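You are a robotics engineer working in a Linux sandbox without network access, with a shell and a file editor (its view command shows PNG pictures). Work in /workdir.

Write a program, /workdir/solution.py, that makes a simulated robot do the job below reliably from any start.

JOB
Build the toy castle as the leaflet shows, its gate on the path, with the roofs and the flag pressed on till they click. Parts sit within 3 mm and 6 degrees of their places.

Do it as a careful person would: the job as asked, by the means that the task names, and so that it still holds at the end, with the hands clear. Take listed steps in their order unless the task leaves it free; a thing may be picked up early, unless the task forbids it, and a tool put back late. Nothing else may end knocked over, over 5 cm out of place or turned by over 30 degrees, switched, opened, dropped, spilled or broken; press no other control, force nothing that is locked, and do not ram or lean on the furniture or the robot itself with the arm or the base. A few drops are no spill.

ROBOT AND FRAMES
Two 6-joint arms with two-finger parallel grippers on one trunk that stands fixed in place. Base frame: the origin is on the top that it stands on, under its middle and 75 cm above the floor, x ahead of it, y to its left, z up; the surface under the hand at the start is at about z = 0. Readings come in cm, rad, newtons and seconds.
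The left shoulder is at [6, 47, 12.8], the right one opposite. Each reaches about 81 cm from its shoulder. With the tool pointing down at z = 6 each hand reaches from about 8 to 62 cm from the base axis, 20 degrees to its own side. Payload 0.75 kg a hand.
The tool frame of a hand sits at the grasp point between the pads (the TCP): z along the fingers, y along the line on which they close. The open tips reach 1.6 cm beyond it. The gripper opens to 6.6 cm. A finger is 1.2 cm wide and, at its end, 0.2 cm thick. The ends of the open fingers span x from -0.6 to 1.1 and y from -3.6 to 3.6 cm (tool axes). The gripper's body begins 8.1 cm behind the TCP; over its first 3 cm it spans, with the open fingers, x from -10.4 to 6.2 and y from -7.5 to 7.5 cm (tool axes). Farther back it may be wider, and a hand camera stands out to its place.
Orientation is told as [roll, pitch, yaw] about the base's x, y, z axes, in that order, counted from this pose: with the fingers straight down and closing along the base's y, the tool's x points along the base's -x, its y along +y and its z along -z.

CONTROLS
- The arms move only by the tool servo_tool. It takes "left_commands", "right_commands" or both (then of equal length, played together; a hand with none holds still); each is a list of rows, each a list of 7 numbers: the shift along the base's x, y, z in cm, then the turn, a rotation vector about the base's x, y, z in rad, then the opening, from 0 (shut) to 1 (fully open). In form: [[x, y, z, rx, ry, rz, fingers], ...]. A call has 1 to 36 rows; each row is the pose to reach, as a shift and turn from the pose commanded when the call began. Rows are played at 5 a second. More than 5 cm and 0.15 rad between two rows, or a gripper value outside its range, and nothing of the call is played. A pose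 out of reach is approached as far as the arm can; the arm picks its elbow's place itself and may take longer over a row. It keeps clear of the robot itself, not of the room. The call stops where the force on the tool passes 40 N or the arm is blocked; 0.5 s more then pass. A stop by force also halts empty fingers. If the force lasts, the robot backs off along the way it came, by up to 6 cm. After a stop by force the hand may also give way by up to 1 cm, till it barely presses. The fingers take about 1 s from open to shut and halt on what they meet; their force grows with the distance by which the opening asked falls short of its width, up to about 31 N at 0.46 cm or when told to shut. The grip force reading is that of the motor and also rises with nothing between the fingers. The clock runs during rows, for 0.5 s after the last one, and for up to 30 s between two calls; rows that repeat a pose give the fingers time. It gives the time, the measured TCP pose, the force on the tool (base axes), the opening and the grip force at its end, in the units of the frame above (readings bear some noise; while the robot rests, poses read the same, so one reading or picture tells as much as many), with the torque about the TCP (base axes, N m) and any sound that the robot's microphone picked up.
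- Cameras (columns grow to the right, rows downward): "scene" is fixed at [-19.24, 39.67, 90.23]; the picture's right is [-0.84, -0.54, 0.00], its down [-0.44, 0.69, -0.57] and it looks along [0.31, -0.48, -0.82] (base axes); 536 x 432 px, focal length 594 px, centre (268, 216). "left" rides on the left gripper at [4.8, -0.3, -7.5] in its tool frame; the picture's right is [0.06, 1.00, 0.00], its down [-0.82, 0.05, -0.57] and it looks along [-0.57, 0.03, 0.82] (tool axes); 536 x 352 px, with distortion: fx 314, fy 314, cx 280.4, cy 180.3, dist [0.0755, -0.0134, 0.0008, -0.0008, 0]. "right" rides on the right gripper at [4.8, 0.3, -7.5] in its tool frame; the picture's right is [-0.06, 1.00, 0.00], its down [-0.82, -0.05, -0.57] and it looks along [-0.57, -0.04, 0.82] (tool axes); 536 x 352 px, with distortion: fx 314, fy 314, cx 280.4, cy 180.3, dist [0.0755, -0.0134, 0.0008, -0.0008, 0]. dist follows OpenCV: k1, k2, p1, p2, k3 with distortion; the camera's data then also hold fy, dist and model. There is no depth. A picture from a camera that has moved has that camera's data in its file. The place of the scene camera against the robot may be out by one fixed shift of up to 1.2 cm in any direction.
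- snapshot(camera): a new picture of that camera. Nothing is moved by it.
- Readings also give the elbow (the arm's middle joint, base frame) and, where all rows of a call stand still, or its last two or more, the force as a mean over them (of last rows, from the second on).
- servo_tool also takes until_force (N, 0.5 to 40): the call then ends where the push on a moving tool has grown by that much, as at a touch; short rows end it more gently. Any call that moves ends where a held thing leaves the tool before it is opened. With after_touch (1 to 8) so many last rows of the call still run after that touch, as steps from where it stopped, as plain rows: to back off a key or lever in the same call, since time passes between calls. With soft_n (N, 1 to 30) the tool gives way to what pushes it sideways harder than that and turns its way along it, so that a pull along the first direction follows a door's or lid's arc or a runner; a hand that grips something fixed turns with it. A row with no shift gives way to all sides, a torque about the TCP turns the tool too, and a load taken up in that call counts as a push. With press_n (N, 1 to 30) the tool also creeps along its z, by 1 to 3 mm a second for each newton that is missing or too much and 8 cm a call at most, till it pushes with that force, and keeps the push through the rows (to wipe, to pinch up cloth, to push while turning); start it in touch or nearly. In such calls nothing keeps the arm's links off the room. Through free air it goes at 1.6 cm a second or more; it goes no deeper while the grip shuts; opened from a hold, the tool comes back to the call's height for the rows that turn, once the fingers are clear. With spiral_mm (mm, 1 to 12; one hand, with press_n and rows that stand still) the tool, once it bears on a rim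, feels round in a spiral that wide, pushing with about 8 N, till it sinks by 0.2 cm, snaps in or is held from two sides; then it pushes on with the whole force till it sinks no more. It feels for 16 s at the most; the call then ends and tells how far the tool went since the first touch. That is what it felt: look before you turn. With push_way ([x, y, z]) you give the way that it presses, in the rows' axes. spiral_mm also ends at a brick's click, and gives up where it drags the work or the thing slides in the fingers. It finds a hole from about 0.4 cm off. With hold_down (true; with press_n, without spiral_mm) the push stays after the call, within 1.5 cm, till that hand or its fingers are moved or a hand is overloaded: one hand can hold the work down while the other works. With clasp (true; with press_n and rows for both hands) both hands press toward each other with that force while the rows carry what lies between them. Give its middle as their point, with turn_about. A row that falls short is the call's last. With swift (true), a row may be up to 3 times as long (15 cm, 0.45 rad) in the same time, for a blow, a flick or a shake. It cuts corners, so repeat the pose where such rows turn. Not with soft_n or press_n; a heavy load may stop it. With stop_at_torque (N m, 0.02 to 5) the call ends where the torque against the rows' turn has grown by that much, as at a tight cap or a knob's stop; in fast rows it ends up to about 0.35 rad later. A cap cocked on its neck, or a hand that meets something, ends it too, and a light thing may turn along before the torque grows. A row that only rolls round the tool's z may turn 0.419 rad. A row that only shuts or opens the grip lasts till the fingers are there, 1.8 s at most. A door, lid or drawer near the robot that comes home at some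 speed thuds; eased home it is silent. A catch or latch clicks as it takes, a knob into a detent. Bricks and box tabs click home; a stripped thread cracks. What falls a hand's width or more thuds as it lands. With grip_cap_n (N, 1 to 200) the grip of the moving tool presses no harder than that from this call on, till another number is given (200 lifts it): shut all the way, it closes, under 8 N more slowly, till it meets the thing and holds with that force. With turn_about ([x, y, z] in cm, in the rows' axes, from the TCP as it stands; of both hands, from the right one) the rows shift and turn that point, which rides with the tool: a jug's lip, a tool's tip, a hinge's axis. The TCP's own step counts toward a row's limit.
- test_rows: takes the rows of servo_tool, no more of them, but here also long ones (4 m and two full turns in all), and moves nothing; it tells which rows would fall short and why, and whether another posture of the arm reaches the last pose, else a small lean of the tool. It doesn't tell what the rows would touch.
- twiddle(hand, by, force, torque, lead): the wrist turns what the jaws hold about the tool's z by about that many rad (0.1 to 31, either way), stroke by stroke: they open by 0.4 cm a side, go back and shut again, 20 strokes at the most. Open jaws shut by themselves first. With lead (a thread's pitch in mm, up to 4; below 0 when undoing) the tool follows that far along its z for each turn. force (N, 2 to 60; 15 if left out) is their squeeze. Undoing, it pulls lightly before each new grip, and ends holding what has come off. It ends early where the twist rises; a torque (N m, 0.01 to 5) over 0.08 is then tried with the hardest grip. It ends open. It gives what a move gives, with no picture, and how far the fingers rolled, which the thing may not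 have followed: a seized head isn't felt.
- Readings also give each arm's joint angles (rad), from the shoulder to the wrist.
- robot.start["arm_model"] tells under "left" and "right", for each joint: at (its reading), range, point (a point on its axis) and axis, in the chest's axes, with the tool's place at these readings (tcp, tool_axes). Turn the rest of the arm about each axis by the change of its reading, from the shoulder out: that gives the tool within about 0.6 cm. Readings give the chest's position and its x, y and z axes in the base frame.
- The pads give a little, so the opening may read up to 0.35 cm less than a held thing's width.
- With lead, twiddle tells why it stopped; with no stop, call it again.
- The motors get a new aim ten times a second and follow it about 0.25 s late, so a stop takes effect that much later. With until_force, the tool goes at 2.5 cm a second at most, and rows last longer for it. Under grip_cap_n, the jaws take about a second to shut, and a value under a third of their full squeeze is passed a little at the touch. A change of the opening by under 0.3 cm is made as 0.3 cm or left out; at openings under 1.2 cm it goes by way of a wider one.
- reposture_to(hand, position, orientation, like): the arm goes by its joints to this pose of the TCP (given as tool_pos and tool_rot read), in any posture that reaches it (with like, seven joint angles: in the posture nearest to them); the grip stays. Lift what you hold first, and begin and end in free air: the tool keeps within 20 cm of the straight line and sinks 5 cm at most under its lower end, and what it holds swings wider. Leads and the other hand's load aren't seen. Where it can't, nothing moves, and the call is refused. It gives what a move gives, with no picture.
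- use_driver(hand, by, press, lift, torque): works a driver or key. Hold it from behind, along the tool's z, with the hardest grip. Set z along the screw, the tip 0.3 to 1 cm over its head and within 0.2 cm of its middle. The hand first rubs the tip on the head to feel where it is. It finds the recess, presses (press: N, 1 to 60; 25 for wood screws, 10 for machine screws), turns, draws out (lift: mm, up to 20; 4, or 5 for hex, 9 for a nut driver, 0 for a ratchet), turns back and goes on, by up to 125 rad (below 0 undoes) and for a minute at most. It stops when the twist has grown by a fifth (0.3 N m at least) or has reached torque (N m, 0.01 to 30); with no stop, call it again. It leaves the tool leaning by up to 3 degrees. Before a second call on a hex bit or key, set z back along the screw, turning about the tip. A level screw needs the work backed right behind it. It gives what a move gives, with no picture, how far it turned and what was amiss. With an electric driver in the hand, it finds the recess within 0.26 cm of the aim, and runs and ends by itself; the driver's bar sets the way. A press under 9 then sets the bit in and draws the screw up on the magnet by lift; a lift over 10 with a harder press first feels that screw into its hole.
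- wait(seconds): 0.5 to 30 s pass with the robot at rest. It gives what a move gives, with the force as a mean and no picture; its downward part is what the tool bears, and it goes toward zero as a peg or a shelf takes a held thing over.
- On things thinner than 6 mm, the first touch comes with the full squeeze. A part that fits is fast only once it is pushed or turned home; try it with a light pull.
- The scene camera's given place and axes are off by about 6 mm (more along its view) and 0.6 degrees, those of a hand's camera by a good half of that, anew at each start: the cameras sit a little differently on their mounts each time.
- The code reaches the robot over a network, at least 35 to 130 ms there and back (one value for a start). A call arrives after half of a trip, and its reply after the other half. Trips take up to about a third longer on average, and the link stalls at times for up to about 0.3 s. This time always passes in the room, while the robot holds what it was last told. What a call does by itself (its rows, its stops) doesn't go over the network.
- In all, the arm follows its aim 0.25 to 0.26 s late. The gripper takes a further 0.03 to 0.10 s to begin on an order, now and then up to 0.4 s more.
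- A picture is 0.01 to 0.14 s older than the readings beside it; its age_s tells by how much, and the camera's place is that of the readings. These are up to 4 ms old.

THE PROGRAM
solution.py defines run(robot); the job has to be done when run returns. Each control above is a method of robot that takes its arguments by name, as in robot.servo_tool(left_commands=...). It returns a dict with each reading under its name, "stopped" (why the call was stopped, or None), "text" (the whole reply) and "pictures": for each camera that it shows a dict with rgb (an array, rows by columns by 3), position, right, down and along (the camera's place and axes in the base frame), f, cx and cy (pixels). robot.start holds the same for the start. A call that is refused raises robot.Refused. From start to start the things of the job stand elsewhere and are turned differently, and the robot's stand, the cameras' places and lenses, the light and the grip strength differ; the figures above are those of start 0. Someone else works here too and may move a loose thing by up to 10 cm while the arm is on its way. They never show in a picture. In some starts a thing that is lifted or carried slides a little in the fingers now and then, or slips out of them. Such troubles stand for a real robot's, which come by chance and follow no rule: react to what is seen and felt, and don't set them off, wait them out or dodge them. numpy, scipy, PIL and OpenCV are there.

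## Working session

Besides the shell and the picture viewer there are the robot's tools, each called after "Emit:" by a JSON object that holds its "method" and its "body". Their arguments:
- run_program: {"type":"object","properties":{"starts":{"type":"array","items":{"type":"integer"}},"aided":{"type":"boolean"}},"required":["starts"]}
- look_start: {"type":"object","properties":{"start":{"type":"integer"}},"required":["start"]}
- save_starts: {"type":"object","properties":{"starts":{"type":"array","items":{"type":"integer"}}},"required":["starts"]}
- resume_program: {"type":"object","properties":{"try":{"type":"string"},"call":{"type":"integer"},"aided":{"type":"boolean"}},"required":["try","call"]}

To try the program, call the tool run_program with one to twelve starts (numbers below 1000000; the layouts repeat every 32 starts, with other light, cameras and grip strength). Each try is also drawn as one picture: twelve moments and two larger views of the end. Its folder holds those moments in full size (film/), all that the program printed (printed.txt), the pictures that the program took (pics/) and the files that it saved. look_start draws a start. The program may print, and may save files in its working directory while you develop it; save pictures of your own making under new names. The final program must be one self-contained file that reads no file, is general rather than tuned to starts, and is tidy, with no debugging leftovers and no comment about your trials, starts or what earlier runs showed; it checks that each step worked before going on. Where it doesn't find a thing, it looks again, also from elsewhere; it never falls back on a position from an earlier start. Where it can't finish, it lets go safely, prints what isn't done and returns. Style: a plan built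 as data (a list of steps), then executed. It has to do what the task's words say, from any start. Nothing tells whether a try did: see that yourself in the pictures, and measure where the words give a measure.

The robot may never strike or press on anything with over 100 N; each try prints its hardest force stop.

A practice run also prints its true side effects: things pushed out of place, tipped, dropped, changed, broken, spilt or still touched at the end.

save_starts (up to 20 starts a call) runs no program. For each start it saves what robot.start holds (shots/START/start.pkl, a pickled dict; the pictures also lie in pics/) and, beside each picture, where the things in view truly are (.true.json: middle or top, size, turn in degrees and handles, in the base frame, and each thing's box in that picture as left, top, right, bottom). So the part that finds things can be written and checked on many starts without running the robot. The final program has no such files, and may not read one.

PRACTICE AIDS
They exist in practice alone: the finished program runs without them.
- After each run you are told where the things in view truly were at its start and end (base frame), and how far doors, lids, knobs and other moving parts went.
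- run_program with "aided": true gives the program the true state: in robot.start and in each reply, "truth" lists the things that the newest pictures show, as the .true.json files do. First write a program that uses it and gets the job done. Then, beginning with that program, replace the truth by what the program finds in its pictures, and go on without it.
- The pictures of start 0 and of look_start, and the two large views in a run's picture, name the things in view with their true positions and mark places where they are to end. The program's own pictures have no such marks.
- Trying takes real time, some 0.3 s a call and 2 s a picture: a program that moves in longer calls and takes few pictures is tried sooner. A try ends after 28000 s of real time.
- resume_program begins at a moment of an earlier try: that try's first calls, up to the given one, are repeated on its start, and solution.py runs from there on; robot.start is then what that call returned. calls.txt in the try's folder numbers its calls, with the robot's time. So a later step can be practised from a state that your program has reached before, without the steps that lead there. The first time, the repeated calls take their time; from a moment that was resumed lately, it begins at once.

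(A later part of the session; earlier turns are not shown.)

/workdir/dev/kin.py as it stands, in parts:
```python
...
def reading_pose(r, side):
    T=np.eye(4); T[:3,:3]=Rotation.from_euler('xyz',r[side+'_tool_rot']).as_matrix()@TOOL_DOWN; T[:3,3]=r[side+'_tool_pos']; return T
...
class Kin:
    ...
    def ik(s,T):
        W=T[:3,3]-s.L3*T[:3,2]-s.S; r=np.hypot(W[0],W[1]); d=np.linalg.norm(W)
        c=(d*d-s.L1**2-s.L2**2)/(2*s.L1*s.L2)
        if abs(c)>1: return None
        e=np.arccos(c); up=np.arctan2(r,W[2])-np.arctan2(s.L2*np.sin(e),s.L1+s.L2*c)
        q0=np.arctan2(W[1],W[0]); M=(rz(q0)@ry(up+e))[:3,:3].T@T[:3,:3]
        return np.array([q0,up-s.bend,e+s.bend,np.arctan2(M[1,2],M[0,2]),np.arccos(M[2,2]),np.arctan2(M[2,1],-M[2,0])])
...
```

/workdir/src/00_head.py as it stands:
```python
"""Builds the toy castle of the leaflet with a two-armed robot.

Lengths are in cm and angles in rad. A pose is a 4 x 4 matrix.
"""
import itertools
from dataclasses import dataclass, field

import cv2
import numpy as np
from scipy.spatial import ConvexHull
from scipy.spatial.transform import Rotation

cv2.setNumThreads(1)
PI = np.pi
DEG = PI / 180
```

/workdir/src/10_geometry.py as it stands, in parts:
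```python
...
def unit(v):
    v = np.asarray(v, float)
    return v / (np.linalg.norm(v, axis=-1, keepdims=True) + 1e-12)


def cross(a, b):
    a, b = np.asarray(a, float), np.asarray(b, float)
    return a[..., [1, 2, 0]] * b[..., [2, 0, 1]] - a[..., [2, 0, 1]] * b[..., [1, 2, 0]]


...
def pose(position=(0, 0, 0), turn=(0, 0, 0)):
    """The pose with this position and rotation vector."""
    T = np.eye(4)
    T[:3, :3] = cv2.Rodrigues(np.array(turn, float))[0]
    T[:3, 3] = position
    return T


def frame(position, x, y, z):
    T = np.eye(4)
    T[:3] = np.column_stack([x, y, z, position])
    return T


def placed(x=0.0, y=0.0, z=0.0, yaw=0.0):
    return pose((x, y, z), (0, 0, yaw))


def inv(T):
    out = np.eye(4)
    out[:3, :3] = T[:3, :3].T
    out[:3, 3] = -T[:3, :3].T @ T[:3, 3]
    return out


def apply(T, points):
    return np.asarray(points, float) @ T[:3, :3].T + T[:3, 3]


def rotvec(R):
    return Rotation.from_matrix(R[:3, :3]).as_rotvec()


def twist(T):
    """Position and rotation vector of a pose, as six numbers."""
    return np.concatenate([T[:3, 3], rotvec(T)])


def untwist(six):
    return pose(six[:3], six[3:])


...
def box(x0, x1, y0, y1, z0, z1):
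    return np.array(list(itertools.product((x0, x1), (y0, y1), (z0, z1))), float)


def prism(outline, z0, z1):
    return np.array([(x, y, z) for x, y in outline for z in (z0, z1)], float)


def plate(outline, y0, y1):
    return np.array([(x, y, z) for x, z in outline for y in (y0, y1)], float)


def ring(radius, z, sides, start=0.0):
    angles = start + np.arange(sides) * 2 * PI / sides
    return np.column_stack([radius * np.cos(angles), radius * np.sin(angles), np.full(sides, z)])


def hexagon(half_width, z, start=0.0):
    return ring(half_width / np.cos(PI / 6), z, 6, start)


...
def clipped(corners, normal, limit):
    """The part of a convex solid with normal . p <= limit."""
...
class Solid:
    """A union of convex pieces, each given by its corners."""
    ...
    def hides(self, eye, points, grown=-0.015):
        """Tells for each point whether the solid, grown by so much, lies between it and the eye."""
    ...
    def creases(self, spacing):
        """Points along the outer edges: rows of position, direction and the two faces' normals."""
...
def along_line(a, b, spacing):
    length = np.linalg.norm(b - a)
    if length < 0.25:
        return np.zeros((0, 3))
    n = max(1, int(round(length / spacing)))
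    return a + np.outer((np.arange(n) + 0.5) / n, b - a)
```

```bash
cd /workdir
cat > src/20_shapes.py <<'E'


# ---------------------------------------------------------------- the toy's parts
# Each part has its origin in the middle of its foot and z up, as it stands in the castle.

class Shape:
    """What a kind of thing looks like: its solid and points along the edges that a camera sees."""

    def __init__(self, colour, pieces, painted=(), spacing=0.4):
        self.colour = colour
        self.solid = Solid(pieces)
        rows = self.solid.creases(spacing)
        twins = [j for i, j in cKDTree(rows[:, :3]).query_pairs(0.75 * spacing)
                 if abs(rows[i, 3:6] @ rows[j, 3:6]) > 0.999
                 and np.linalg.norm(cross(rows[i, :3] - rows[j, :3], rows[i, 3:6])) < 0.01]
        rows = np.delete(rows, twins, axis=0)
        self.painted = np.zeros(len(rows), bool)
        for outline, normal in painted:
            for a, b in zip(outline, np.roll(outline, 1, axis=0)):
                points = along_line(a, b, spacing)
                rows = np.vstack([rows] + [np.r_[p, unit(b - a), normal, normal] for p in points])
        self.painted = np.arange(len(rows)) >= len(self.painted)
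        self.points, self.ways, self.one, self.other = np.split(rows, 4, axis=1)
        self.rounded = ((self.one * self.other).sum(1) > 0.9) & ~self.painted


def tower_shape(height, windows, half=2.2, groove=0.38, depth=0.6, mouth=0.1, foot=0.6, inset=0.05, ww=0.3, wh=1.0, wp=0.4):
    """A hexagonal tower; its two grooves lie 30 degrees to either side of x."""
    body = np.vstack([hexagon(half, foot), hexagon(half, height)])
    sides = []
    for angle in (-PI / 6, PI / 6):
        out, across = placed(yaw=angle)[:3, :2].T
        sides.append([[(out, half - depth)]] + [
            [(-s * across, -groove), (out - s * across, half - groove - mouth)] for s in (-1, 1)])
    pieces = [np.vstack([hexagon(half - inset, 0), hexagon(half - inset, foot)])]
    for a, b in ((0, 0), (0, 2), (1, 0), (1, 1), (2, 1), (2, 2)):
        piece = body
        for normal, limit in sides[0][a] + sides[1][b]:
            piece = clipped(piece, normal, limit)
        pieces.append(piece)
    painted = []
    for angle, sill in itertools.product(np.arange(90, 271, 60) * DEG, windows):
        outline = [(half, y, sill + z) for y, z in ((-ww, 0), (ww, 0), (ww, wh), (0, wh + wp), (-ww, wh))]
        painted.append((apply(placed(yaw=angle), outline), placed(yaw=angle)[:3, 0]))
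    return Shape("grey", pieces, painted)


def base_shape(span=12.8, rim=3.3, socket=2.3, top=1.3, floor=0.5, pw=1.5, p0=-6.7, p1=-0.7):
    """The green plate; the path leaves it toward -y."""
    middles = ring(span / np.sqrt(3), 0, 3, PI / 2)
    outline = np.vstack([hexagon(rim, 0, PI / 2) + middle for middle in middles])[:, :2]
    outline = outline[ConvexHull(outline).vertices]
    pieces = [prism(outline, 0, top), prism(outline, 0, floor)]
    for middle in middles:
        pieces[0] = clipped(pieces[0], unit(middle), np.linalg.norm(middle) - 1.2 * socket)
        corner = clipped(prism(outline, 0, top), -unit(middle), -3.0)
        pieces += [clipped(corner, -out, -out @ middle - socket) for out in ring(1, 0, 6)]
    path = np.array([(-pw, p0, top), (pw, p0, top), (pw, p1, top), (-pw, p1, top)])
    return Shape("green", pieces, [(path, (0, 0, 1))], spacing=0.6)


def wall_shape(half=4.8, thick=0.3, body=4.5, top=5.3, merlon=0.5, pitch=1.8):
    pieces = [box(-half, half, -thick, thick, 0, body)]
    pieces += [box(k * pitch - merlon, k * pitch + merlon, -thick, thick, 0, top) for k in range(-2, 3)]
    return Shape("tan", pieces)


def gate_shape(half=4.8, thick=0.3, body=4.5, top=5.3, m0=3.1, m1=4.1, wide=2.6, deep=0.8, high=5.8,
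               slot=1.85, gap=0.25, arch=1.3, spring=2.5):
    pieces = []
    for s in (-1, 1):
        pieces += [box(s * wide, s * half, -thick, thick, 0, body), box(s * m0, s * m1, -thick, thick, 0, top),
                   box(s * slot, s * wide, -deep, deep, 0, high), box(s * arch, s * wide, -deep, -gap, 0, high),
                   box(s * arch, s * wide, gap, deep, 0, high)]
        angles = np.linspace(0, PI, 7)
        bow = np.column_stack([arch * np.cos(angles), spring + arch * np.sin(angles)])
        pieces += [plate([a, b, (a[0], high), (b[0], high)], s * gap, s * deep) for a, b in zip(bow, bow[1:])]
    return Shape("tan", pieces)


def portcullis_shape(half=1.7, thick=0.15, high=7.4):
    return Shape("black", [box(-half, half, -thick, thick, 0, high)], spacing=0.3)


def roof_shape(colour, half=2.6, skirt=0.9, top=4.9, crown=0.01, pin=0.0, pin_top=4.9):
    pieces = [np.vstack([hexagon(half, 0), hexagon(half, skirt), hexagon(crown, top)])]
    if pin:
        pieces.append(np.vstack([ring(pin, top, 16), ring(pin, pin_top, 16)]))
    return Shape(colour, pieces)


def flag_shape(cup=0.65, cup_top=1.1, neck=1.5, pole=0.25, high=5.4, f0=3.1, f1=5.1, reach=2.95, tip=4.1, thick=0.05):
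    """The pennant points along x."""
    return Shape("yellow", [np.vstack([ring(cup, 0, 16), ring(cup, cup_top, 16), ring(pole, neck, 16)]),
                            np.vstack([ring(pole, neck, 16), ring(pole, high, 16)]),
                            plate([(0, f0), (reach, tip), (0, f1)], -thick, thick)], spacing=0.26)


def board_shape(hx=10.1, hy=7.5, top=0.9, high=2.1, rows=5.0, mid=-3.8, y0=0.0, jaw=3.0, jw=0.7, gap=0.37, thick=0.6,
                px=6.4, py=3.9, pw=1.5, pgap=0.22, pthick=0.6, phigh=2.3):
    """The stand in which the walls and the portcullis wait."""
    pieces = [box(-hx, hx, -hy, hy, 0, top)]
    for s in (-1, 1):
        for k, x in itertools.product((-1, 0, 1), (mid - jaw, mid + jaw)):
            pieces.append(box(x - jw, x + jw, y0 + k * rows + s * gap, y0 + k * rows + s * (gap + thick), top, high))
        pieces.append(box(px - pw, px + pw, py + s * pgap, py + s * (pgap + pthick), top, phigh))
    return Shape("brown", pieces, spacing=0.6)
E
sed -i 's/from scipy.spatial import ConvexHull/from scipy.spatial import ConvexHull, cKDTree/' src/00_head.py
cat > dev/base.py <<'E'
import glob,pickle,sys,time,json
for f in ('src/00_head.py','src/10_geometry.py','src/20_shapes.py','dev/kin.py','dev/fit0.py'): exec(compile(open('/workdir/'+f).read(),f,'exec'))
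np.set_printoptions(precision=3,suppress=True,linewidth=200)
E
cat > dev/fit0.py <<'E'
class View:
    maps={}
    def __init__(s,pic):
        s.f,s.cx,s.cy=pic['f'],pic['cx'],pic['cy']; rgb=pic['rgb']; s.h,s.w=rgb.shape[:2]
        s.valid=np.ones((s.h,s.w),np.uint8)
        if 'dist' in pic:
            K=np.array([[s.f,0,s.cx-.5],[0,s.f,s.cy-.5],[0,0,1]])
            m=cv2.initUndistortRectifyMap(K,np.array(pic['dist']),None,K,(s.w,s.h),cv2.CV_32FC1)
            rgb=cv2.remap(rgb,*m,cv2.INTER_CUBIC,borderMode=cv2.BORDER_REPLICATE); s.valid=cv2.remap(s.valid,*m,cv2.INTER_NEAREST)
        s.rgb=rgb; s.img=cv2.GaussianBlur(rgb.astype(np.float32),(0,0),0.6)
        s.read=frame(pic['position'],pic['right'],pic['down'],pic['along']); U,_,V=np.linalg.svd(s.read[:3,:3]); s.read[:3,:3]=U@V
        dark=(cv2.GaussianBlur(rgb,(0,0),1.5).max(2)<75)&(np.ptp(cv2.GaussianBlur(rgb,(0,0),1.5).astype(int),axis=2)<14)
        n,lab=cv2.connectedComponents(cv2.morphologyEx(dark.astype(np.uint8),cv2.MORPH_OPEN,np.ones((7,7))))
        fing=np.isin(lab,[l for l in (lab[300,100],lab[300,470],lab[200,30],lab[200,500],lab[340,130],lab[340,440]) if l])
        s.valid=cv2.erode(s.valid*(~fing),np.ones((9,9),np.uint8),borderValue=0)
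    def project(s,pc):
        z=np.maximum(pc[:,2:],.5); return pc[:,:2]/z*s.f+[s.cx-.5,s.cy-.5]
def samples(view,Tco,shape,others=()):
    eye=inv(Tco)[:3,3]; to=unit(eye-shape.points); a=(to*shape.one).sum(1); b=(to*shape.other).sum(1)
    keep=(np.maximum(a,b)>0.0)&(~shape.rounded|(a*b<0))
    pc=apply(Tco,shape.points); uv=view.project(pc); iu=np.round(uv).astype(int)
    keep&=(pc[:,2]>1)&(iu[:,0]>=0)&(iu[:,0]<view.w)&(iu[:,1]>=0)&(iu[:,1]<view.h)
    idx=np.nonzero(keep)[0]; idx=idx[view.valid[iu[idx,1],iu[idx,0]]>0]
    idx=idx[~shape.solid.hides(eye,shape.points[idx])]
    for sh,T in others:
        M=inv(T); idx=idx[~sh.solid.hides(M[:3,3],apply(M,pc[idx]),0.12)]
    t=view.project(pc[idx]+0.01*shape.ways[idx]@Tco[:3,:3].T)-uv[idx]
    good=np.linalg.norm(t,axis=1)*pc[idx,2]/view.f>0.002; idx=idx[good]; t=unit(t[good])
    return idx,uv[idx],np.column_stack([-t[:,1],t[:,0]]),(a*b<0)[idx]
def search(view,uv,n,R):
    s=np.arange(-R-1,R+2.); t=np.column_stack([n[:,1],-n[:,0]])
    prof=0
    for k in (-1.5,0,1.5):
        P=(uv[:,None]+s[None,:,None]*n[:,None]+k*t[:,None]).astype(np.float32)
        prof=prof+cv2.remap(view.img,P[...,0],P[...,1],cv2.INTER_LINEAR,borderMode=cv2.BORDER_REPLICATE)/3
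    g=np.linalg.norm(prof[:,2:]-prof[:,:-2],axis=2); s=s[1:-1]
    l,c,r=g[:,:-2],g[:,1:-1],g[:,2:]
    peak=(c>=l)&(c>r)&(c>6)
    off=s[1:-1]+np.clip(0.5*(l-r)/np.minimum(l-2*c+r,-1e-6),-.5,.5)
    return off,c*peak
def jac(view,pc,n):
    z=pc[:,2:]; g=view.f/z*np.column_stack([n,-(n*pc[:,:2]).sum(1)/z[:,0]])
    return g
def match(view,Tco,shape,sig,others=()):
    idx,uv,n,sil=samples(view,Tco,shape,others)
    if len(idx)<8: return None
    off,st=search(view,uv,n,int(2.5*sig+2))
    sc=np.minimum(st,60)*np.exp(-.5*(off/sig/1.3)**2); k=sc.argmax(1); i=np.arange(len(k))
    d=off[i,k]; ok=sc[i,k]>0.5
    w=ok*np.minimum(st[i,k]/30,1)/(1+(d/sig)**2)**2
    return idx,uv,n,d,w,ok
def fit(view,Tco,shape,sigs=(8,6,4,3,2,1.5,1,.7,.7),others=(),prior=(2,2,2,.1,.1,.1)):
    T0=Tco
    for sig in sigs:
        for it in range(2):
            m=match(view,Tco,shape,sig,others)
            if m is None: return Tco,0,0,None
            idx,uv,n,d,w,ok=m
            g=jac(view,apply(Tco,shape.points[idx]),n)@Tco[:3,:3]; J=np.hstack([g,cross(shape.points[idx],g)])
            w=w/sig**2/2; L=np.diag(1/np.array(prior)**2)
            H=J.T@(J*w[:,None])+L
            Tco=Tco@untwist(np.linalg.solve(H,J.T@(w*d)-L@twist(inv(T0)@Tco)))
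    good=ok&(np.abs(d)<1)
    return Tco,good.mean(),len(idx),np.sqrt((d[good]**2).mean())
def draw(view,items,S=3,crop=True,size=400):
    im=cv2.resize(view.rgb,None,fx=S,fy=S,interpolation=cv2.INTER_CUBIC)[:,:,::-1].copy(); U=[]
    for sh,T in items:
        m=match(view,T,sh,1)
        if m is None: continue
        idx,uv,n,d,w,ok=m; U.append(uv)
        for u,dd,o in zip(uv,d,ok):
            cv2.circle(im,tuple(np.round(((u+.5)*S-.5)*8).astype(int)),9,(255,255,0) if o and abs(dd)<1 else (255,0,255),-1,cv2.LINE_AA,3)
    if crop and U:
        U=np.vstack(U); c=(U.min(0)+U.max(0))/2*S; r=(np.ptp(U,axis=0).max()/2+8)*S
        im=cv2.warpAffine(im,np.array([[size/2/r,0,size/2-c[0]*size/2/r],[0,size/2/r,size/2-c[1]*size/2/r]]),(size,size),flags=cv2.INTER_AREA)
    elif crop: im=np.zeros((size,size,3),np.uint8)
    return im[::-1,::-1]
def montage(ims,nc,out='/workdir/view/a.png'):
    ims=list(ims)
    while len(ims)%nc: ims.append(ims[0]*0)
    cv2.imwrite(out,np.vstack([np.hstack(ims[i:i+nc]) for i in range(0,len(ims),nc)]))
def truth_pose(t):
    c=t['centre']; T=placed(c[0],c[1],t['foot_top_z'][0],t['yaw']*DEG)
    if t['name']=='castle base': T=T@placed(0,-1.85)
    return T
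def coarse(view,Tco,shape,R=40):
    # best image shift by edge strength
    idx,uv,n,sil=samples(view,Tco,shape)
    if len(idx)<20: return Tco
    im=cv2.GaussianBlur(view.img,(0,0),1.5); gx=cv2.Sobel(im,-1,1,0)/8; gy=cv2.Sobel(im,-1,0,1)/8
    best=(-1,None)
    for dx in range(-R,R+1,2):
        d=np.array([(dx,dy) for dy in range(-R,R+1,2)])
        P=np.round(uv[None]+d[:,None]).astype(int); x=np.clip(P[...,0],0,view.w-1); y=np.clip(P[...,1],0,view.h-1)
        e=(np.minimum(np.linalg.norm(gx[y,x]*n[:,:1]+gy[y,x]*n[:,1:],axis=2),10)*view.valid[y,x]).sum(1)
        if e.max()>best[0]: best=(e.max(),d[e.argmax()])
    d=best[1]; p=Tco[:3,3]; u=view.project(p[None])[0]+d
    q=unit([(u[0]-view.cx+.5)/view.f,(u[1]-view.cy+.5)/view.f,1])
    return pose(turn=cross(unit(p),q))@Tco
E
cat > dev/t1.py <<'E'
exec(open('/workdir/dev/base.py').read())
t=time.time(); B=base_shape(); print(time.time()-t,len(B.points),len(B.solid.planes))
out={}; ims=[]
for run in ('008_start0','008_start4','008_start25'):
    d=pickle.load(open(f'runs/{run}/log.pkl','rb')); Tw=truth_pose([t for t in d['start']['truth'] if t['name']=='castle base'][0])
    for i,l in enumerate(d['LOG']):
        if i%3==2: continue
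        v=View(l['pic']); T=inv(v.read)@Tw; T=coarse(v,T,B); T,fr,n,rms=fit(v,T,B)
        out[run,i]=(T,fr,n)
        if run=='008_start0' and i<18: ims.append(draw(v,[(B,T)])); print(i,n,round(fr,2),rms,twist(inv(v.read)@Tw@inv(T))*[1,1,1,57,57,57])
pickle.dump(out,open('dev/basefits.pkl','wb')); montage(ims[:8],4)
E
python3 dev/t1.py
```

```text
0.0467219352722168 318 123
0 242 0.81 0.37311023797449 [ 0.249 -0.515 -0.976 -1.573 -0.859 -3.434]
1 186 0.77 0.39708122750151575 [ 0.367 -0.698 -1.095 -3.16  -0.842 -2.576]
3 216 0.87 0.3696131398340769 [ 0.697  0.969 -0.912  3.274 -1.105 -1.684]
4 242 0.81 0.4529591351141296 [-0.204 -0.481 -1.17  -2.205 -0.769 -1.779]
6 186 0.7 0.4323905166772334 [ 0.517  0.095 -0.929  0.824 -1.678 -2.816]
7 227 0.77 0.4293358476090232 [ 0.115  0.844 -0.892  1.831  0.495 -3.65 ]
9 200 0.78 0.35529999689579644 [ 0.158  0.107 -1.248 -1.683 -1.388 -2.596]
10 193 0.8 0.5399758149137006 [ 1.081  0.068 -1.042  1.174 -1.905 -4.37 ]
12 180 0.76 0.44643457420047133 [-0.198  0.393 -1.051  0.578  3.148  0.14 ]
13 194 0.82 0.3840294582305206 [-0.007 -0.942 -1.147 -2.995  0.961 -3.313]
15 170 0.75 0.3833828268911016 [ 0.411  0.537 -1.248  1.605 -1.081 -2.93 ]
16 202 0.76 0.46424791426854084 [ 0.147  1.22  -0.92   3.857  0.945 -1.89 ]
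```

View /workdir/view/a.png

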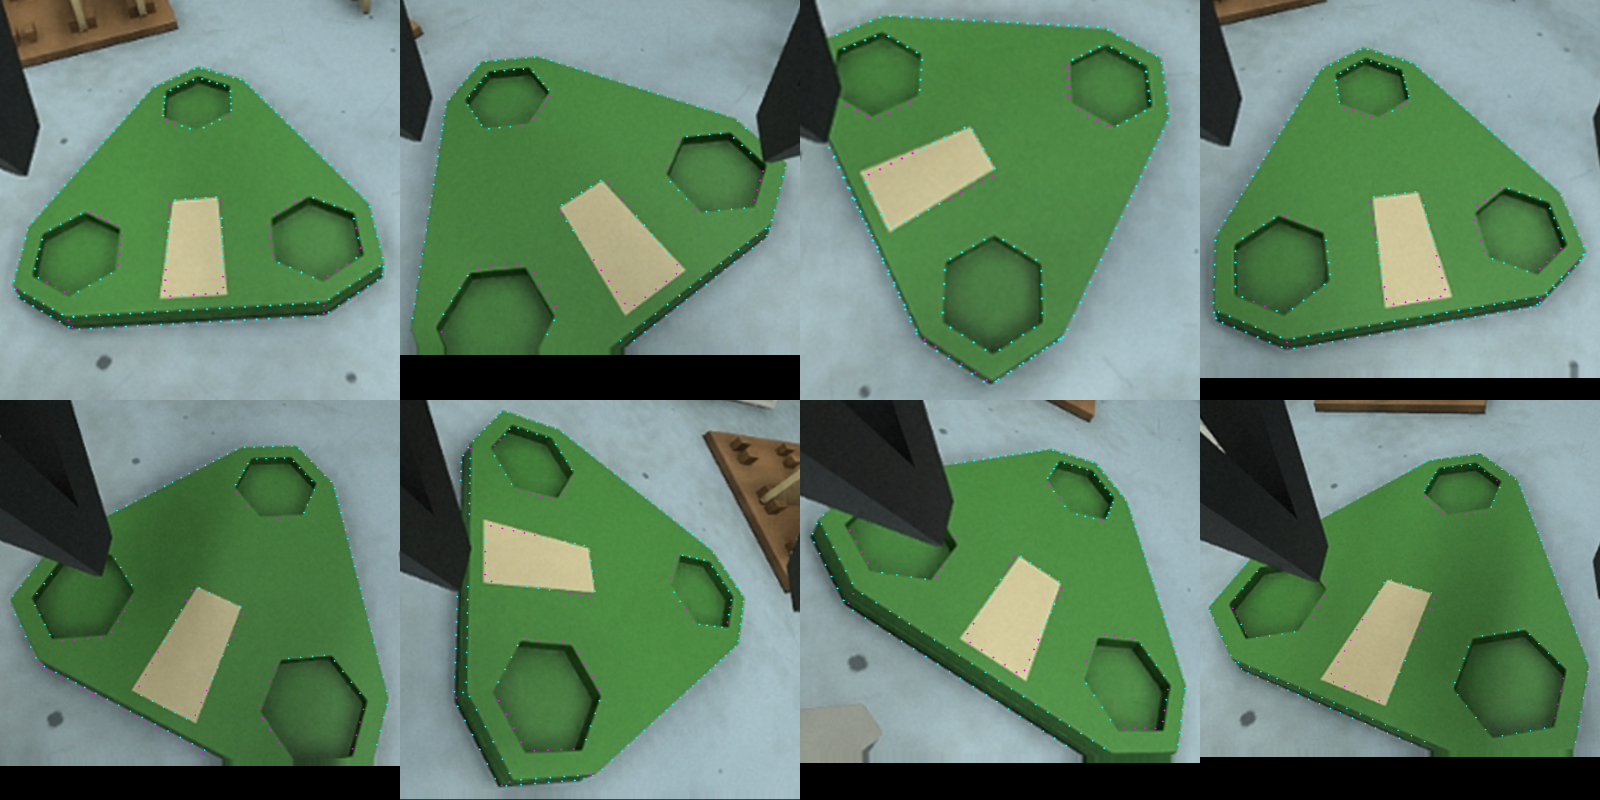

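```bash
cd /workdir; cat > dev/dims.py <<'E'
import inspect
def dimfit(make,params,obs,iters=4,lens=None,sigs=(1.5,1,.7,.7),fix=None,prior=0.3):
    # obs: list of [view,T,others,lenskey]
    names=list(params); keys=sorted({o[3] for o in obs}) if lens else []
    for it in range(iters):
        S=make(**params); D=[]
        for k in names:
            p=dict(params); p[k]+=2e-4; S2=make(**p)
            if len(S2.points)==len(S.points) and np.abs(S2.points-S.points).max()<2e-3: D.append((S2.points-S.points)/2e-4)
            else:
                dd=cKDTree(np.hstack([S2.points,np.abs(S2.ways)])).query(np.hstack([S.points,np.abs(S.ways)]))[1]; e=S2.points[dd]-S.points
                e-=(e*S.ways).sum(1)[:,None]*S.ways; e[np.linalg.norm(e,axis=1)>2e-3]=0; D.append(e/2e-4)
        N=len(names)+3*len(keys); H=np.zeros((N,N)); b=np.zeros(N); FR=[];RM=[]
        for o in obs:
            v,T,oth=o[:3]; T,fr,n,rms=fit(v,T,S,sigs=sigs,others=oth); o[1]=T
            if fr<0.4: continue
            FR.append(fr);RM.append(rms)
            idx,uv,nn,d,w,ok=match(v,T,S,sigs[-1] if it>1 else 1.5,oth)
            g=jac(v,apply(T,S.points[idx]),nn)@T[:3,:3]; J=np.hstack([g,cross(S.points[idx],g)])
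            K=np.zeros((len(idx),N))
            for j in range(len(names)): K[:,j]=(g*D[j][idx]).sum(1)
            if lens:
                j=len(names)+3*keys.index(o[3]); K[:,j]=(nn*(uv-[v.cx,v.cy])).sum(1)/v.f; K[:,j+1:j+3]=nn
            A=np.linalg.inv(J.T@(J*w[:,None])+1e-3*np.eye(6)); Bm=K.T@(J*w[:,None])
            H+=K.T@(K*w[:,None])-Bm@A@Bm.T; b+=K.T@(w*d)-Bm@A@(J.T@(w*d))
        H+=np.diag([1/prior**2]*len(names)+[1e-3]*(3*len(keys)))
        if fix:
            for c,val in fix:
                a=np.zeros(N)
                for k,x in c.items(): a[names.index(k)]=x
                H+=1e8*np.outer(a,a); b+=1e8*a*(val-sum(params[k]*x for k,x in c.items()))
        x=np.linalg.solve(H,b); sd=np.sqrt(np.diag(np.linalg.inv(H)))*.5
        for j,k in enumerate(names): params[k]+=x[j]
        for o in obs:
            if lens:
                j=len(names)+3*keys.index(o[3]); o[0].f+=x[j]; o[0].cx+=x[j+1]; o[0].cy+=x[j+2]
    print(len(FR),'views frac',np.mean(FR).round(2),'rms',np.mean(RM).round(3),' '.join(f'{k}={params[k]:.3f}({sd[j]:.3f})' for j,k in enumerate(names)))
    for k in keys:
        v=[o[0] for o in obs if o[3]==k][0]; print('  ',k,round(v.f,2),round(v.cx,2),round(v.cy,2),sd[len(names)+3*keys.index(k):][:3])
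    return params
def defaults(fn,skip=()):
    return {k:p.default for k,p in inspect.signature(fn).parameters.items() if isinstance(p.default,float) and k not in skip}
E
cat > dev/t2.py <<'E'
exec(open('/workdir/dev/base.py').read()); exec(open('/workdir/dev/dims.py').read())
F=pickle.load(open('dev/basefits.pkl','rb')); obs=[]
for run in ('008_start0','008_start4','008_start25'):
    d=pickle.load(open(f'runs/{run}/log.pkl','rb'))
    for i,l in enumerate(d['LOG']):
        if (run,i) in F and F[run,i][1]>.6: obs.append([View(l['pic']),F[run,i][0],(),run+l['side']])
p=defaults(base_shape,('floor',)); p.update(pw=1.6,p0=-6.9)
p=dimfit(base_shape,p,obs,fix=[({'span':1,'rim':2},19.4)])
p=dimfit(base_shape,p,obs,fix=[({'span':1,'rim':2},19.4)],lens=True)
E
python3 dev/t2.py
```

```text
120 views frac 0.94 rms 0.252 span=12.997(0.001) rim=3.201(0.001) socket=2.274(0.001) top=1.370(0.004) pw=1.549(0.002) p0=-6.816(0.003) p1=-0.787(0.002)
120 views frac 0.93 rms 0.25 span=12.998(0.001) rim=3.201(0.001) socket=2.275(0.001) top=1.355(0.004) pw=1.531(0.002) p0=-6.816(0.003) p1=-0.785(0.002)
   008_start0left 317.45 279.64 183.11 [0.754 0.269 0.582]
   008_start0right 321.37 280.93 183.78 [1.102 0.281 0.735]
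   008_start25left 317.33 280.25 183.7 [0.761 0.257 0.669]
   008_start25right 323.94 281.11 187.8 [1.125 0.307 0.825]
   008_start4left 318.4 279.99 183.1 [0.737 0.251 0.614]
   008_start4right 318.37 281.1 183.6 [1.419 0.584 1.037]
```

```bash
cd /workdir; python3 - <<'E'
import re
s=open('src/20_shapes.py').read()
s=s.replace("span=12.8, rim=3.3, socket=2.3, top=1.3, floor=0.5, pw=1.5, p0=-6.7, p1=-0.7","span=13.0, rim=3.2, socket=2.27, top=1.3, floor=0.5, pw=1.5, p0=-6.75, p1=-0.75, pz=0.02")
s=s.replace("    return Shape(\"green\", pieces, [(path,","    return Shape(\"green\", pieces, [(path + (0, 0, pz),")
open('src/20_shapes.py','w').write(s)
E
cat > dev/t2.py <<'E'
exec(open('/workdir/dev/base.py').read()); exec(open('/workdir/dev/dims.py').read())
F=pickle.load(open('dev/basefits.pkl','rb'))
for gam in (1,1.5,2.2):
  obs=[]
  for run in ('008_start0','008_start4','008_start25'):
    d=pickle.load(open(f'runs/{run}/log.pkl','rb'))
    for i,l in enumerate(d['LOG']):
        if (run,i) in F and F[run,i][1]>.6:
            v=View(l['pic']); v.img=cv2.GaussianBlur((v.rgb.astype(np.float32)/128)**gam*128/gam,(0,0),.6); obs.append([v,F[run,i][0],(),l['side']])
  p=defaults(base_shape,('floor',))
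  print(gam)
  p=dimfit(base_shape,p,obs,fix=[({'span':1},13)],lens=True,iters=5)
E
python3 dev/t2.py
python3 - <<'E'
import cv2,numpy as np
np.set_printoptions(linewidth=200)
for f in ('runs/005_start0/pics/006_left.png','runs/005_start0/pics/050_right.png'):
    im=cv2.imread('/workdir/'+f)[::-1,::-1]
    r=(slice(100,101),slice(118,140)) if 'left' in f else (slice(100,101),slice(110,132))
    print(im[r][0,:,1])
    print(im[110,118:140,1],im[120,122:144,1])
E
```

```text
1
120 views frac 0.93 rms 0.243 span=13.000(0.000) rim=3.202(0.001) socket=2.276(0.001) top=1.351(0.004) pw=1.504(0.002) p0=-6.810(0.002) p1=-0.784(0.002) pz=0.070(0.003)
   left 318.48 280.02 183.36 [0.441 0.148 0.364]
   right 322.05 281.01 185.43 [0.694 0.194 0.489]
1.5
120 views frac 0.92 rms 0.252 span=13.000(0.000) rim=3.204(0.001) socket=2.279(0.001) top=1.383(0.004) pw=1.501(0.002) p0=-6.804(0.002) p1=-0.789(0.002) pz=0.058(0.003)
   left 318.9 280.02 183.26 [0.448 0.151 0.368]
   right 321.02 280.91 184.4 [0.694 0.204 0.494]
2.2
120 views frac 0.91 rms 0.261 span=13.000(0.000) rim=3.207(0.001) socket=2.284(0.001) top=1.424(0.004) pw=1.497(0.002) p0=-6.797(0.002) p1=-0.797(0.002) pz=0.045(0.003)
   left 319.41 280.07 183.18 [0.465 0.157 0.381]
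   right 323.52 280.69 185.1 [0.755 0.214 0.53 ]
[ 27  28  30  29  27  27  28  26  28  29  30  28  31  31  29  28  27  29  91 140 137 134]
[30 30 30 32 33 32 30 29 28 28 28 27 29 29 29 27 29 30 33 31 28 69] [ 25  30  32  30  30  31  31  29  27  29  29  30  29  30  31  29  30  31  30  26  46 133]
[21 20 21 22 23 22 22 22 23 22 21 36 65 82 85 83 84 86 86 87 87 86]
[22 21 21 21 21 21 22 44 77 94 95 94 94 94 94 94 95 95 95 96 97 95] [22 22 21 21 23 22 23 42 73 89 90 90 90 90 90 90 92 91 90 91 91 91]
```

```bash
cd /workdir; sed -i 's/socket=2.27, top=1.3, floor=0.5, pw=1.5, p0=-6.75, p1=-0.75, pz=0.02/socket=2.275, top=1.33, floor=0.5, pw=1.5, p0=-6.8, p1=-0.8, pz=0.06/' src/20_shapes.py
cat > dev/t3.py <<'E'
exec(open('/workdir/dev/base.py').read())
F=pickle.load(open('dev/basefits.pkl','rb')); B=base_shape(); M={}
for run in ('008_start0','008_start4','008_start25'):
    d=pickle.load(open(f'runs/{run}/log.pkl','rb')); Tw=truth_pose([t for t in d['start']['truth'] if t['name']=='castle base'][0])
    for s in ('left','right'):
        k=Kin(d['start'],s); L=[]
        for i,l in enumerate(d['LOG']):
            if l['side']==s and (run,i) in F:
                v=View(l['pic']); T,fr,n,rms=fit(v,F[run,i][0],B,sigs=(2,1,.7,.7))
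                Tr=reading_pose(l['read'],s); q=k.ik(Tr)
                if fr>.8 and q is not None: L.append(dict(T=T,q=q,Tr=Tr,cam=v.read,qc=k.ik(l['cmd']),qp=k.ik(d['LOG'][i-1]['cmd']) if i%30 else None))
        M[run,s]=(k,Tw,L)
        print(run,s,len(L),np.mean([twist(inv(l['Tr'])@l['cam']) for l in L],0),np.std([twist(inv(l['Tr'])@l['cam']) for l in L],0))
        if run=='008_start25':
          for l in L:
            Tt=Tw@inv(l['T'])@inv(l['cam'])@l['Tr']; qt=k.ik(Tt)
            print('  q',l['q'].round(1),'dq mrad',(1000*(qt-l['q'])).round(0) if qt is not None else None,'dp',(Tt[:3,3]-l['Tr'][:3,3]).round(2),'rot tool',(rotvec(inv(l['Tr'])@Tt)/DEG).round(1))
pickle.dump(M,open('dev/cal.pkl','wb'))
E
python3 dev/t3.py
```

```text
008_start0 left 20 [ 4.793 -0.279 -7.442 -0.492 -0.462  1.459] [0.033 0.028 0.015 0.002 0.002 0.001]
008_start0 right 20 [ 4.82   0.286 -7.501 -0.469 -0.497  1.573] [0.049 0.036 0.016 0.002 0.002 0.001]
008_start4 left 20 [ 4.795 -0.314 -7.437 -0.49  -0.462  1.461] [0.029 0.026 0.021 0.001 0.001 0.   ]
008_start4 right 20 [ 4.858  0.264 -7.416 -0.468 -0.498  1.575] [0.042 0.05  0.057 0.002 0.001 0.001]
008_start25 left 20 [ 4.584 -0.266 -7.117 -0.492 -0.461  1.458] [0.033 0.029 0.017 0.001 0.002 0.001]
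  q [-1.1 -0.1  1.7 -0.   1.2  0.7] dq mrad [ 29. -30.   1. -15.  25. -23.] dp [0.42 1.07 1.  ] rot tool [ 0.1 -0.5 -3.2]
  q [-1.1  0.3  1.3 -0.1  1.4  1.4] dq mrad [ 25. -10. -26.  -9.  36. -31.] dp [0.78 0.64 1.27] rot tool [-0.1 -0.4 -3. ]
  q [-1.1  0.6  0.9 -0.1  1.5  2. ] dq mrad [ 19.  17. -78. -11.  57. -40.] dp [0.81 0.13 1.45] rot tool [-0.5 -0.4 -3.1]
  q [-1.2  0.5  1.  -0.3  1.6 -1.1] dq mrad [ -0.  -6. -41. -10.  54. -67.] dp [-0.35  0.37  1.58] rot tool [-0.3  0.7 -3. ]
  q [-1.   0.7  0.5 -0.5  1.8 -1.8] dq mrad None dp [0.07 0.1  1.6 ] rot tool [-1.   0.8 -3.2]
  q [-1.   0.9  0.2 -0.2  2.   1.7] dq mrad None dp [0.96 0.19 1.21] rot tool [-0.1 -0.2 -3. ]
  q [-1.1  0.6  0.8 -0.1  1.8  0.8] dq mrad [ 21. -12. -21.  -5.  34. -35.] dp [0.66 0.83 1.22] rot tool [ 0.2 -0.3 -2.9]
  q [-1.1  0.3  1.5 -0.3  1.3  0.2] dq mrad [ 14. -31.   6.  -1.  33. -45.] dp [0.12 0.96 1.18] rot tool [ 0.2  0.2 -2.9]
  q [-1.  -0.2  2.  -0.1  1.   1.1] dq mrad [ 38. -27.  -5. -23.  34. -11.] dp [0.53 1.03 0.97] rot tool [ 0.  -0.4 -3.1]
  q [-0.9  0.   1.7 -0.2  1.1  1.5] dq mrad [ 34. -10. -21. -17.  36. -21.] dp [0.76 0.81 1.03] rot tool [-0.1 -0.4 -3.1]
  q [-1.1  0.3  1.5 -0.2  1.2  0.5] dq mrad [ 19. -31.   9.  -9.  26. -32.] dp [0.33 0.92 1.11] rot tool [ 0.4 -0.1 -2.9]
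  q [-1.1  0.3  1.3 -0.3  1.5 -0.4] dq mrad [  9. -31.   2.  -6.  35. -50.] dp [-0.12  0.92  1.35] rot tool [ 0.2  0.4 -2.9]
  q [-1.   0.5  0.9 -0.5  1.7 -1.1] dq mrad [ 10. -17. -17. -17.  39. -59.] dp [-0.16  0.72  1.46] rot tool [ 0.1  0.8 -2.7]
  q [-1.2  0.8  0.5  0.1  1.9  1.2] dq mrad [ 16.   5. -64.  -3.  48. -33.] dp [0.59 0.56 1.52] rot tool [-0.3 -0.5 -3.1]
  q [-1.2  0.7  0.7 -0.   1.8  1.1] dq mrad [ 18.   1. -49.  -5.  47. -35.] dp [0.7  0.61 1.4 ] rot tool [-0.  -0.3 -2.9]
  q [-1.1  0.3  1.1 -0.2  1.7 -0.1] dq mrad [ 18. -39.  24.  -9.  13. -37.] dp [0.07 1.2  1.03] rot tool [ 0.5 -0.2 -2.9]
  q [-1.1  0.1  1.6 -0.   1.1  1.7] dq mrad [ 31. -11. -26. -23.  34. -19.] dp [0.76 0.61 1.24] rot tool [-0.4 -0.6 -3.2]
  q [-1.   0.4  1.  -0.2  1.4  2.4] dq mrad [ 22.  23. -80. -18.  58. -45.] dp [0.87 0.06 1.35] rot tool [-0.7 -0.4 -3.1]
  q [-1.2  0.5  1.1 -0.   1.6  0.3] dq mrad [ 17. -32.   6.  -9.  22. -34.] dp [0.37 0.88 1.35] rot tool [ 0.4 -0.4 -2.9]
  q [-0.9  0.4  1.2 -0.3  1.4  2. ] dq mrad [ 23.   8. -50.  -6.  46. -40.] dp [0.99 0.34 1.15] rot tool [-0.2 -0.3 -3. ]
008_start25 right 20 [ 4.789  0.272 -7.496 -0.468 -0.497  1.572] [0.047 0.037 0.017 0.002 0.002 0.001]
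  q [ 1.   0.1  1.3  0.   1.6 -1.4] dq mrad [ -5. -18.  38.  16. -23.  -9.] dp [-0.31 -0.29 -0.42] rot tool [-0.1 -0.9 -0.2]
  q [ 1.2 -0.   1.5  0.   1.7  0.1] dq mrad [ 13. -12.  24.  24. -21.  10.] dp [-0.93  0.18 -0.29] rot tool [-1.4 -0.3 -0.3]
  q [ 1.2 -0.2  2.1  0.2  0.9  1.2] dq mrad [ 20.   6.   2.   9. -31.  16.] dp [-0.57  0.71 -0.02] rot tool [-1.3  0.3  0.2]
  q [ 1.1 -0.3  2.   0.1  1.1 -0.2] dq mrad [ 17.  -8.  18.  16. -18.  11.] dp [-0.81  0.17 -0.27] rot tool [-0.9 -0.5  0.1]
  q [ 1.1  0.3  1.3 -0.   1.6 -1.8] dq mrad [ -7. -11.  30.  12. -21. -10.] dp [-0.07 -0.27 -0.4 ] rot tool [ 0.3 -0.7 -0.2]
  q [ 1.   0.3  1.3  0.1  1.6 -1. ] dq mrad [ -1. -21.  43.  20. -26.  -7.] dp [-0.58 -0.24 -0.31] rot tool [-0.4 -1.1 -0.3]
  q [ 0.9  0.   1.6  0.1  1.4 -1.6] dq mrad [ -3. -13.  31.  11. -21.  -7.] dp [-0.26 -0.22 -0.4 ] rot tool [ 0.3 -0.5  0. ]
  q [ 1.3  0.4  1.  -0.1  2.   0.1] dq mrad [ 11. -22.  49.  24. -36.  14.] dp [-0.94  0.03 -0.48] rot tool [-1.2 -0.4 -0.4]
  q [1.2 0.4 1.2 0.2 1.7 1.5] dq mrad [  6.  -6.  20.  21. -42.  -2.] dp [-0.49  0.61 -0.27] rot tool [-1.6  1.1 -0.3]
  q [1.1 0.5 0.8 0.3 1.9 2.1] dq mrad [  8.  18. -16.  11. -21.   4.] dp [-0.21  0.94 -0.3 ] rot tool [-0.5  1.  -0.3]
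  q [ 1.1  0.3  1.3 -0.   1.5 -2.1] dq mrad [-11. -13.  35.  14. -29. -12.] dp [ 0.11 -0.28 -0.47] rot tool [ 0.7 -0.4 -0. ]
  q [ 0.7  0.2  1.3  0.3  1.8 -0.9] dq mrad [  1. -26.  45.  20. -24.  -9.] dp [-0.75 -0.1  -0.15] rot tool [-0.5 -1.1 -0.4]
  q [ 0.7  0.1  1.8  0.5  1.5 -0.7] dq mrad [  5. -19.  30.  23. -19.  -6.] dp [-0.72  0.09 -0.02] rot tool [-0.7 -1.1 -0.2]
  q [ 1.2  0.1  1.3 -0.1  1.7 -1.3] dq mrad [ -9. -10.  28.  21. -16. -10.] dp [-0.14 -0.22 -0.47] rot tool [-0.5 -1.1 -0.3]
  q [ 1.3  0.   1.6 -0.   1.5  0.2] dq mrad [ 12. -11.  26.  23. -27.   8.] dp [-0.89  0.14 -0.39] rot tool [-1.4 -0.4 -0.2]
  q [1.3 0.1 1.6 0.  1.4 0.3] dq mrad [  8.  -6.  20.  25. -24.   3.] dp [-0.8   0.2  -0.35] rot tool [-1.5 -0.2  0. ]
  q [ 0.9  0.5  1.   0.1  1.8 -1.8] dq mrad [-10. -20.  52.  16. -34. -16.] dp [-0.06 -0.34 -0.55] rot tool [ 0.4 -0.9 -0.4]
  q [1.2 0.5 1.  0.  1.6 2.8] dq mrad [ -1.  18. -15.   6. -14.  -3.] dp [ 0.15  0.64 -0.44] rot tool [ 0.1  0.7 -0.2]
  q [1.1 0.4 1.3 0.2 1.4 2.3] dq mrad [  4.  12.  -7.   9. -25.   2.] dp [-0.04  0.77 -0.28] rot tool [-0.5  1.1 -0. ]
  q [ 1.1 -0.1  1.8  0.3  1.2  0.9] dq mrad [ 18.  -4.  14.  19. -36.   6.] dp [-0.7   0.64 -0.12] rot tool [-1.6  0.1 -0.1]
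```

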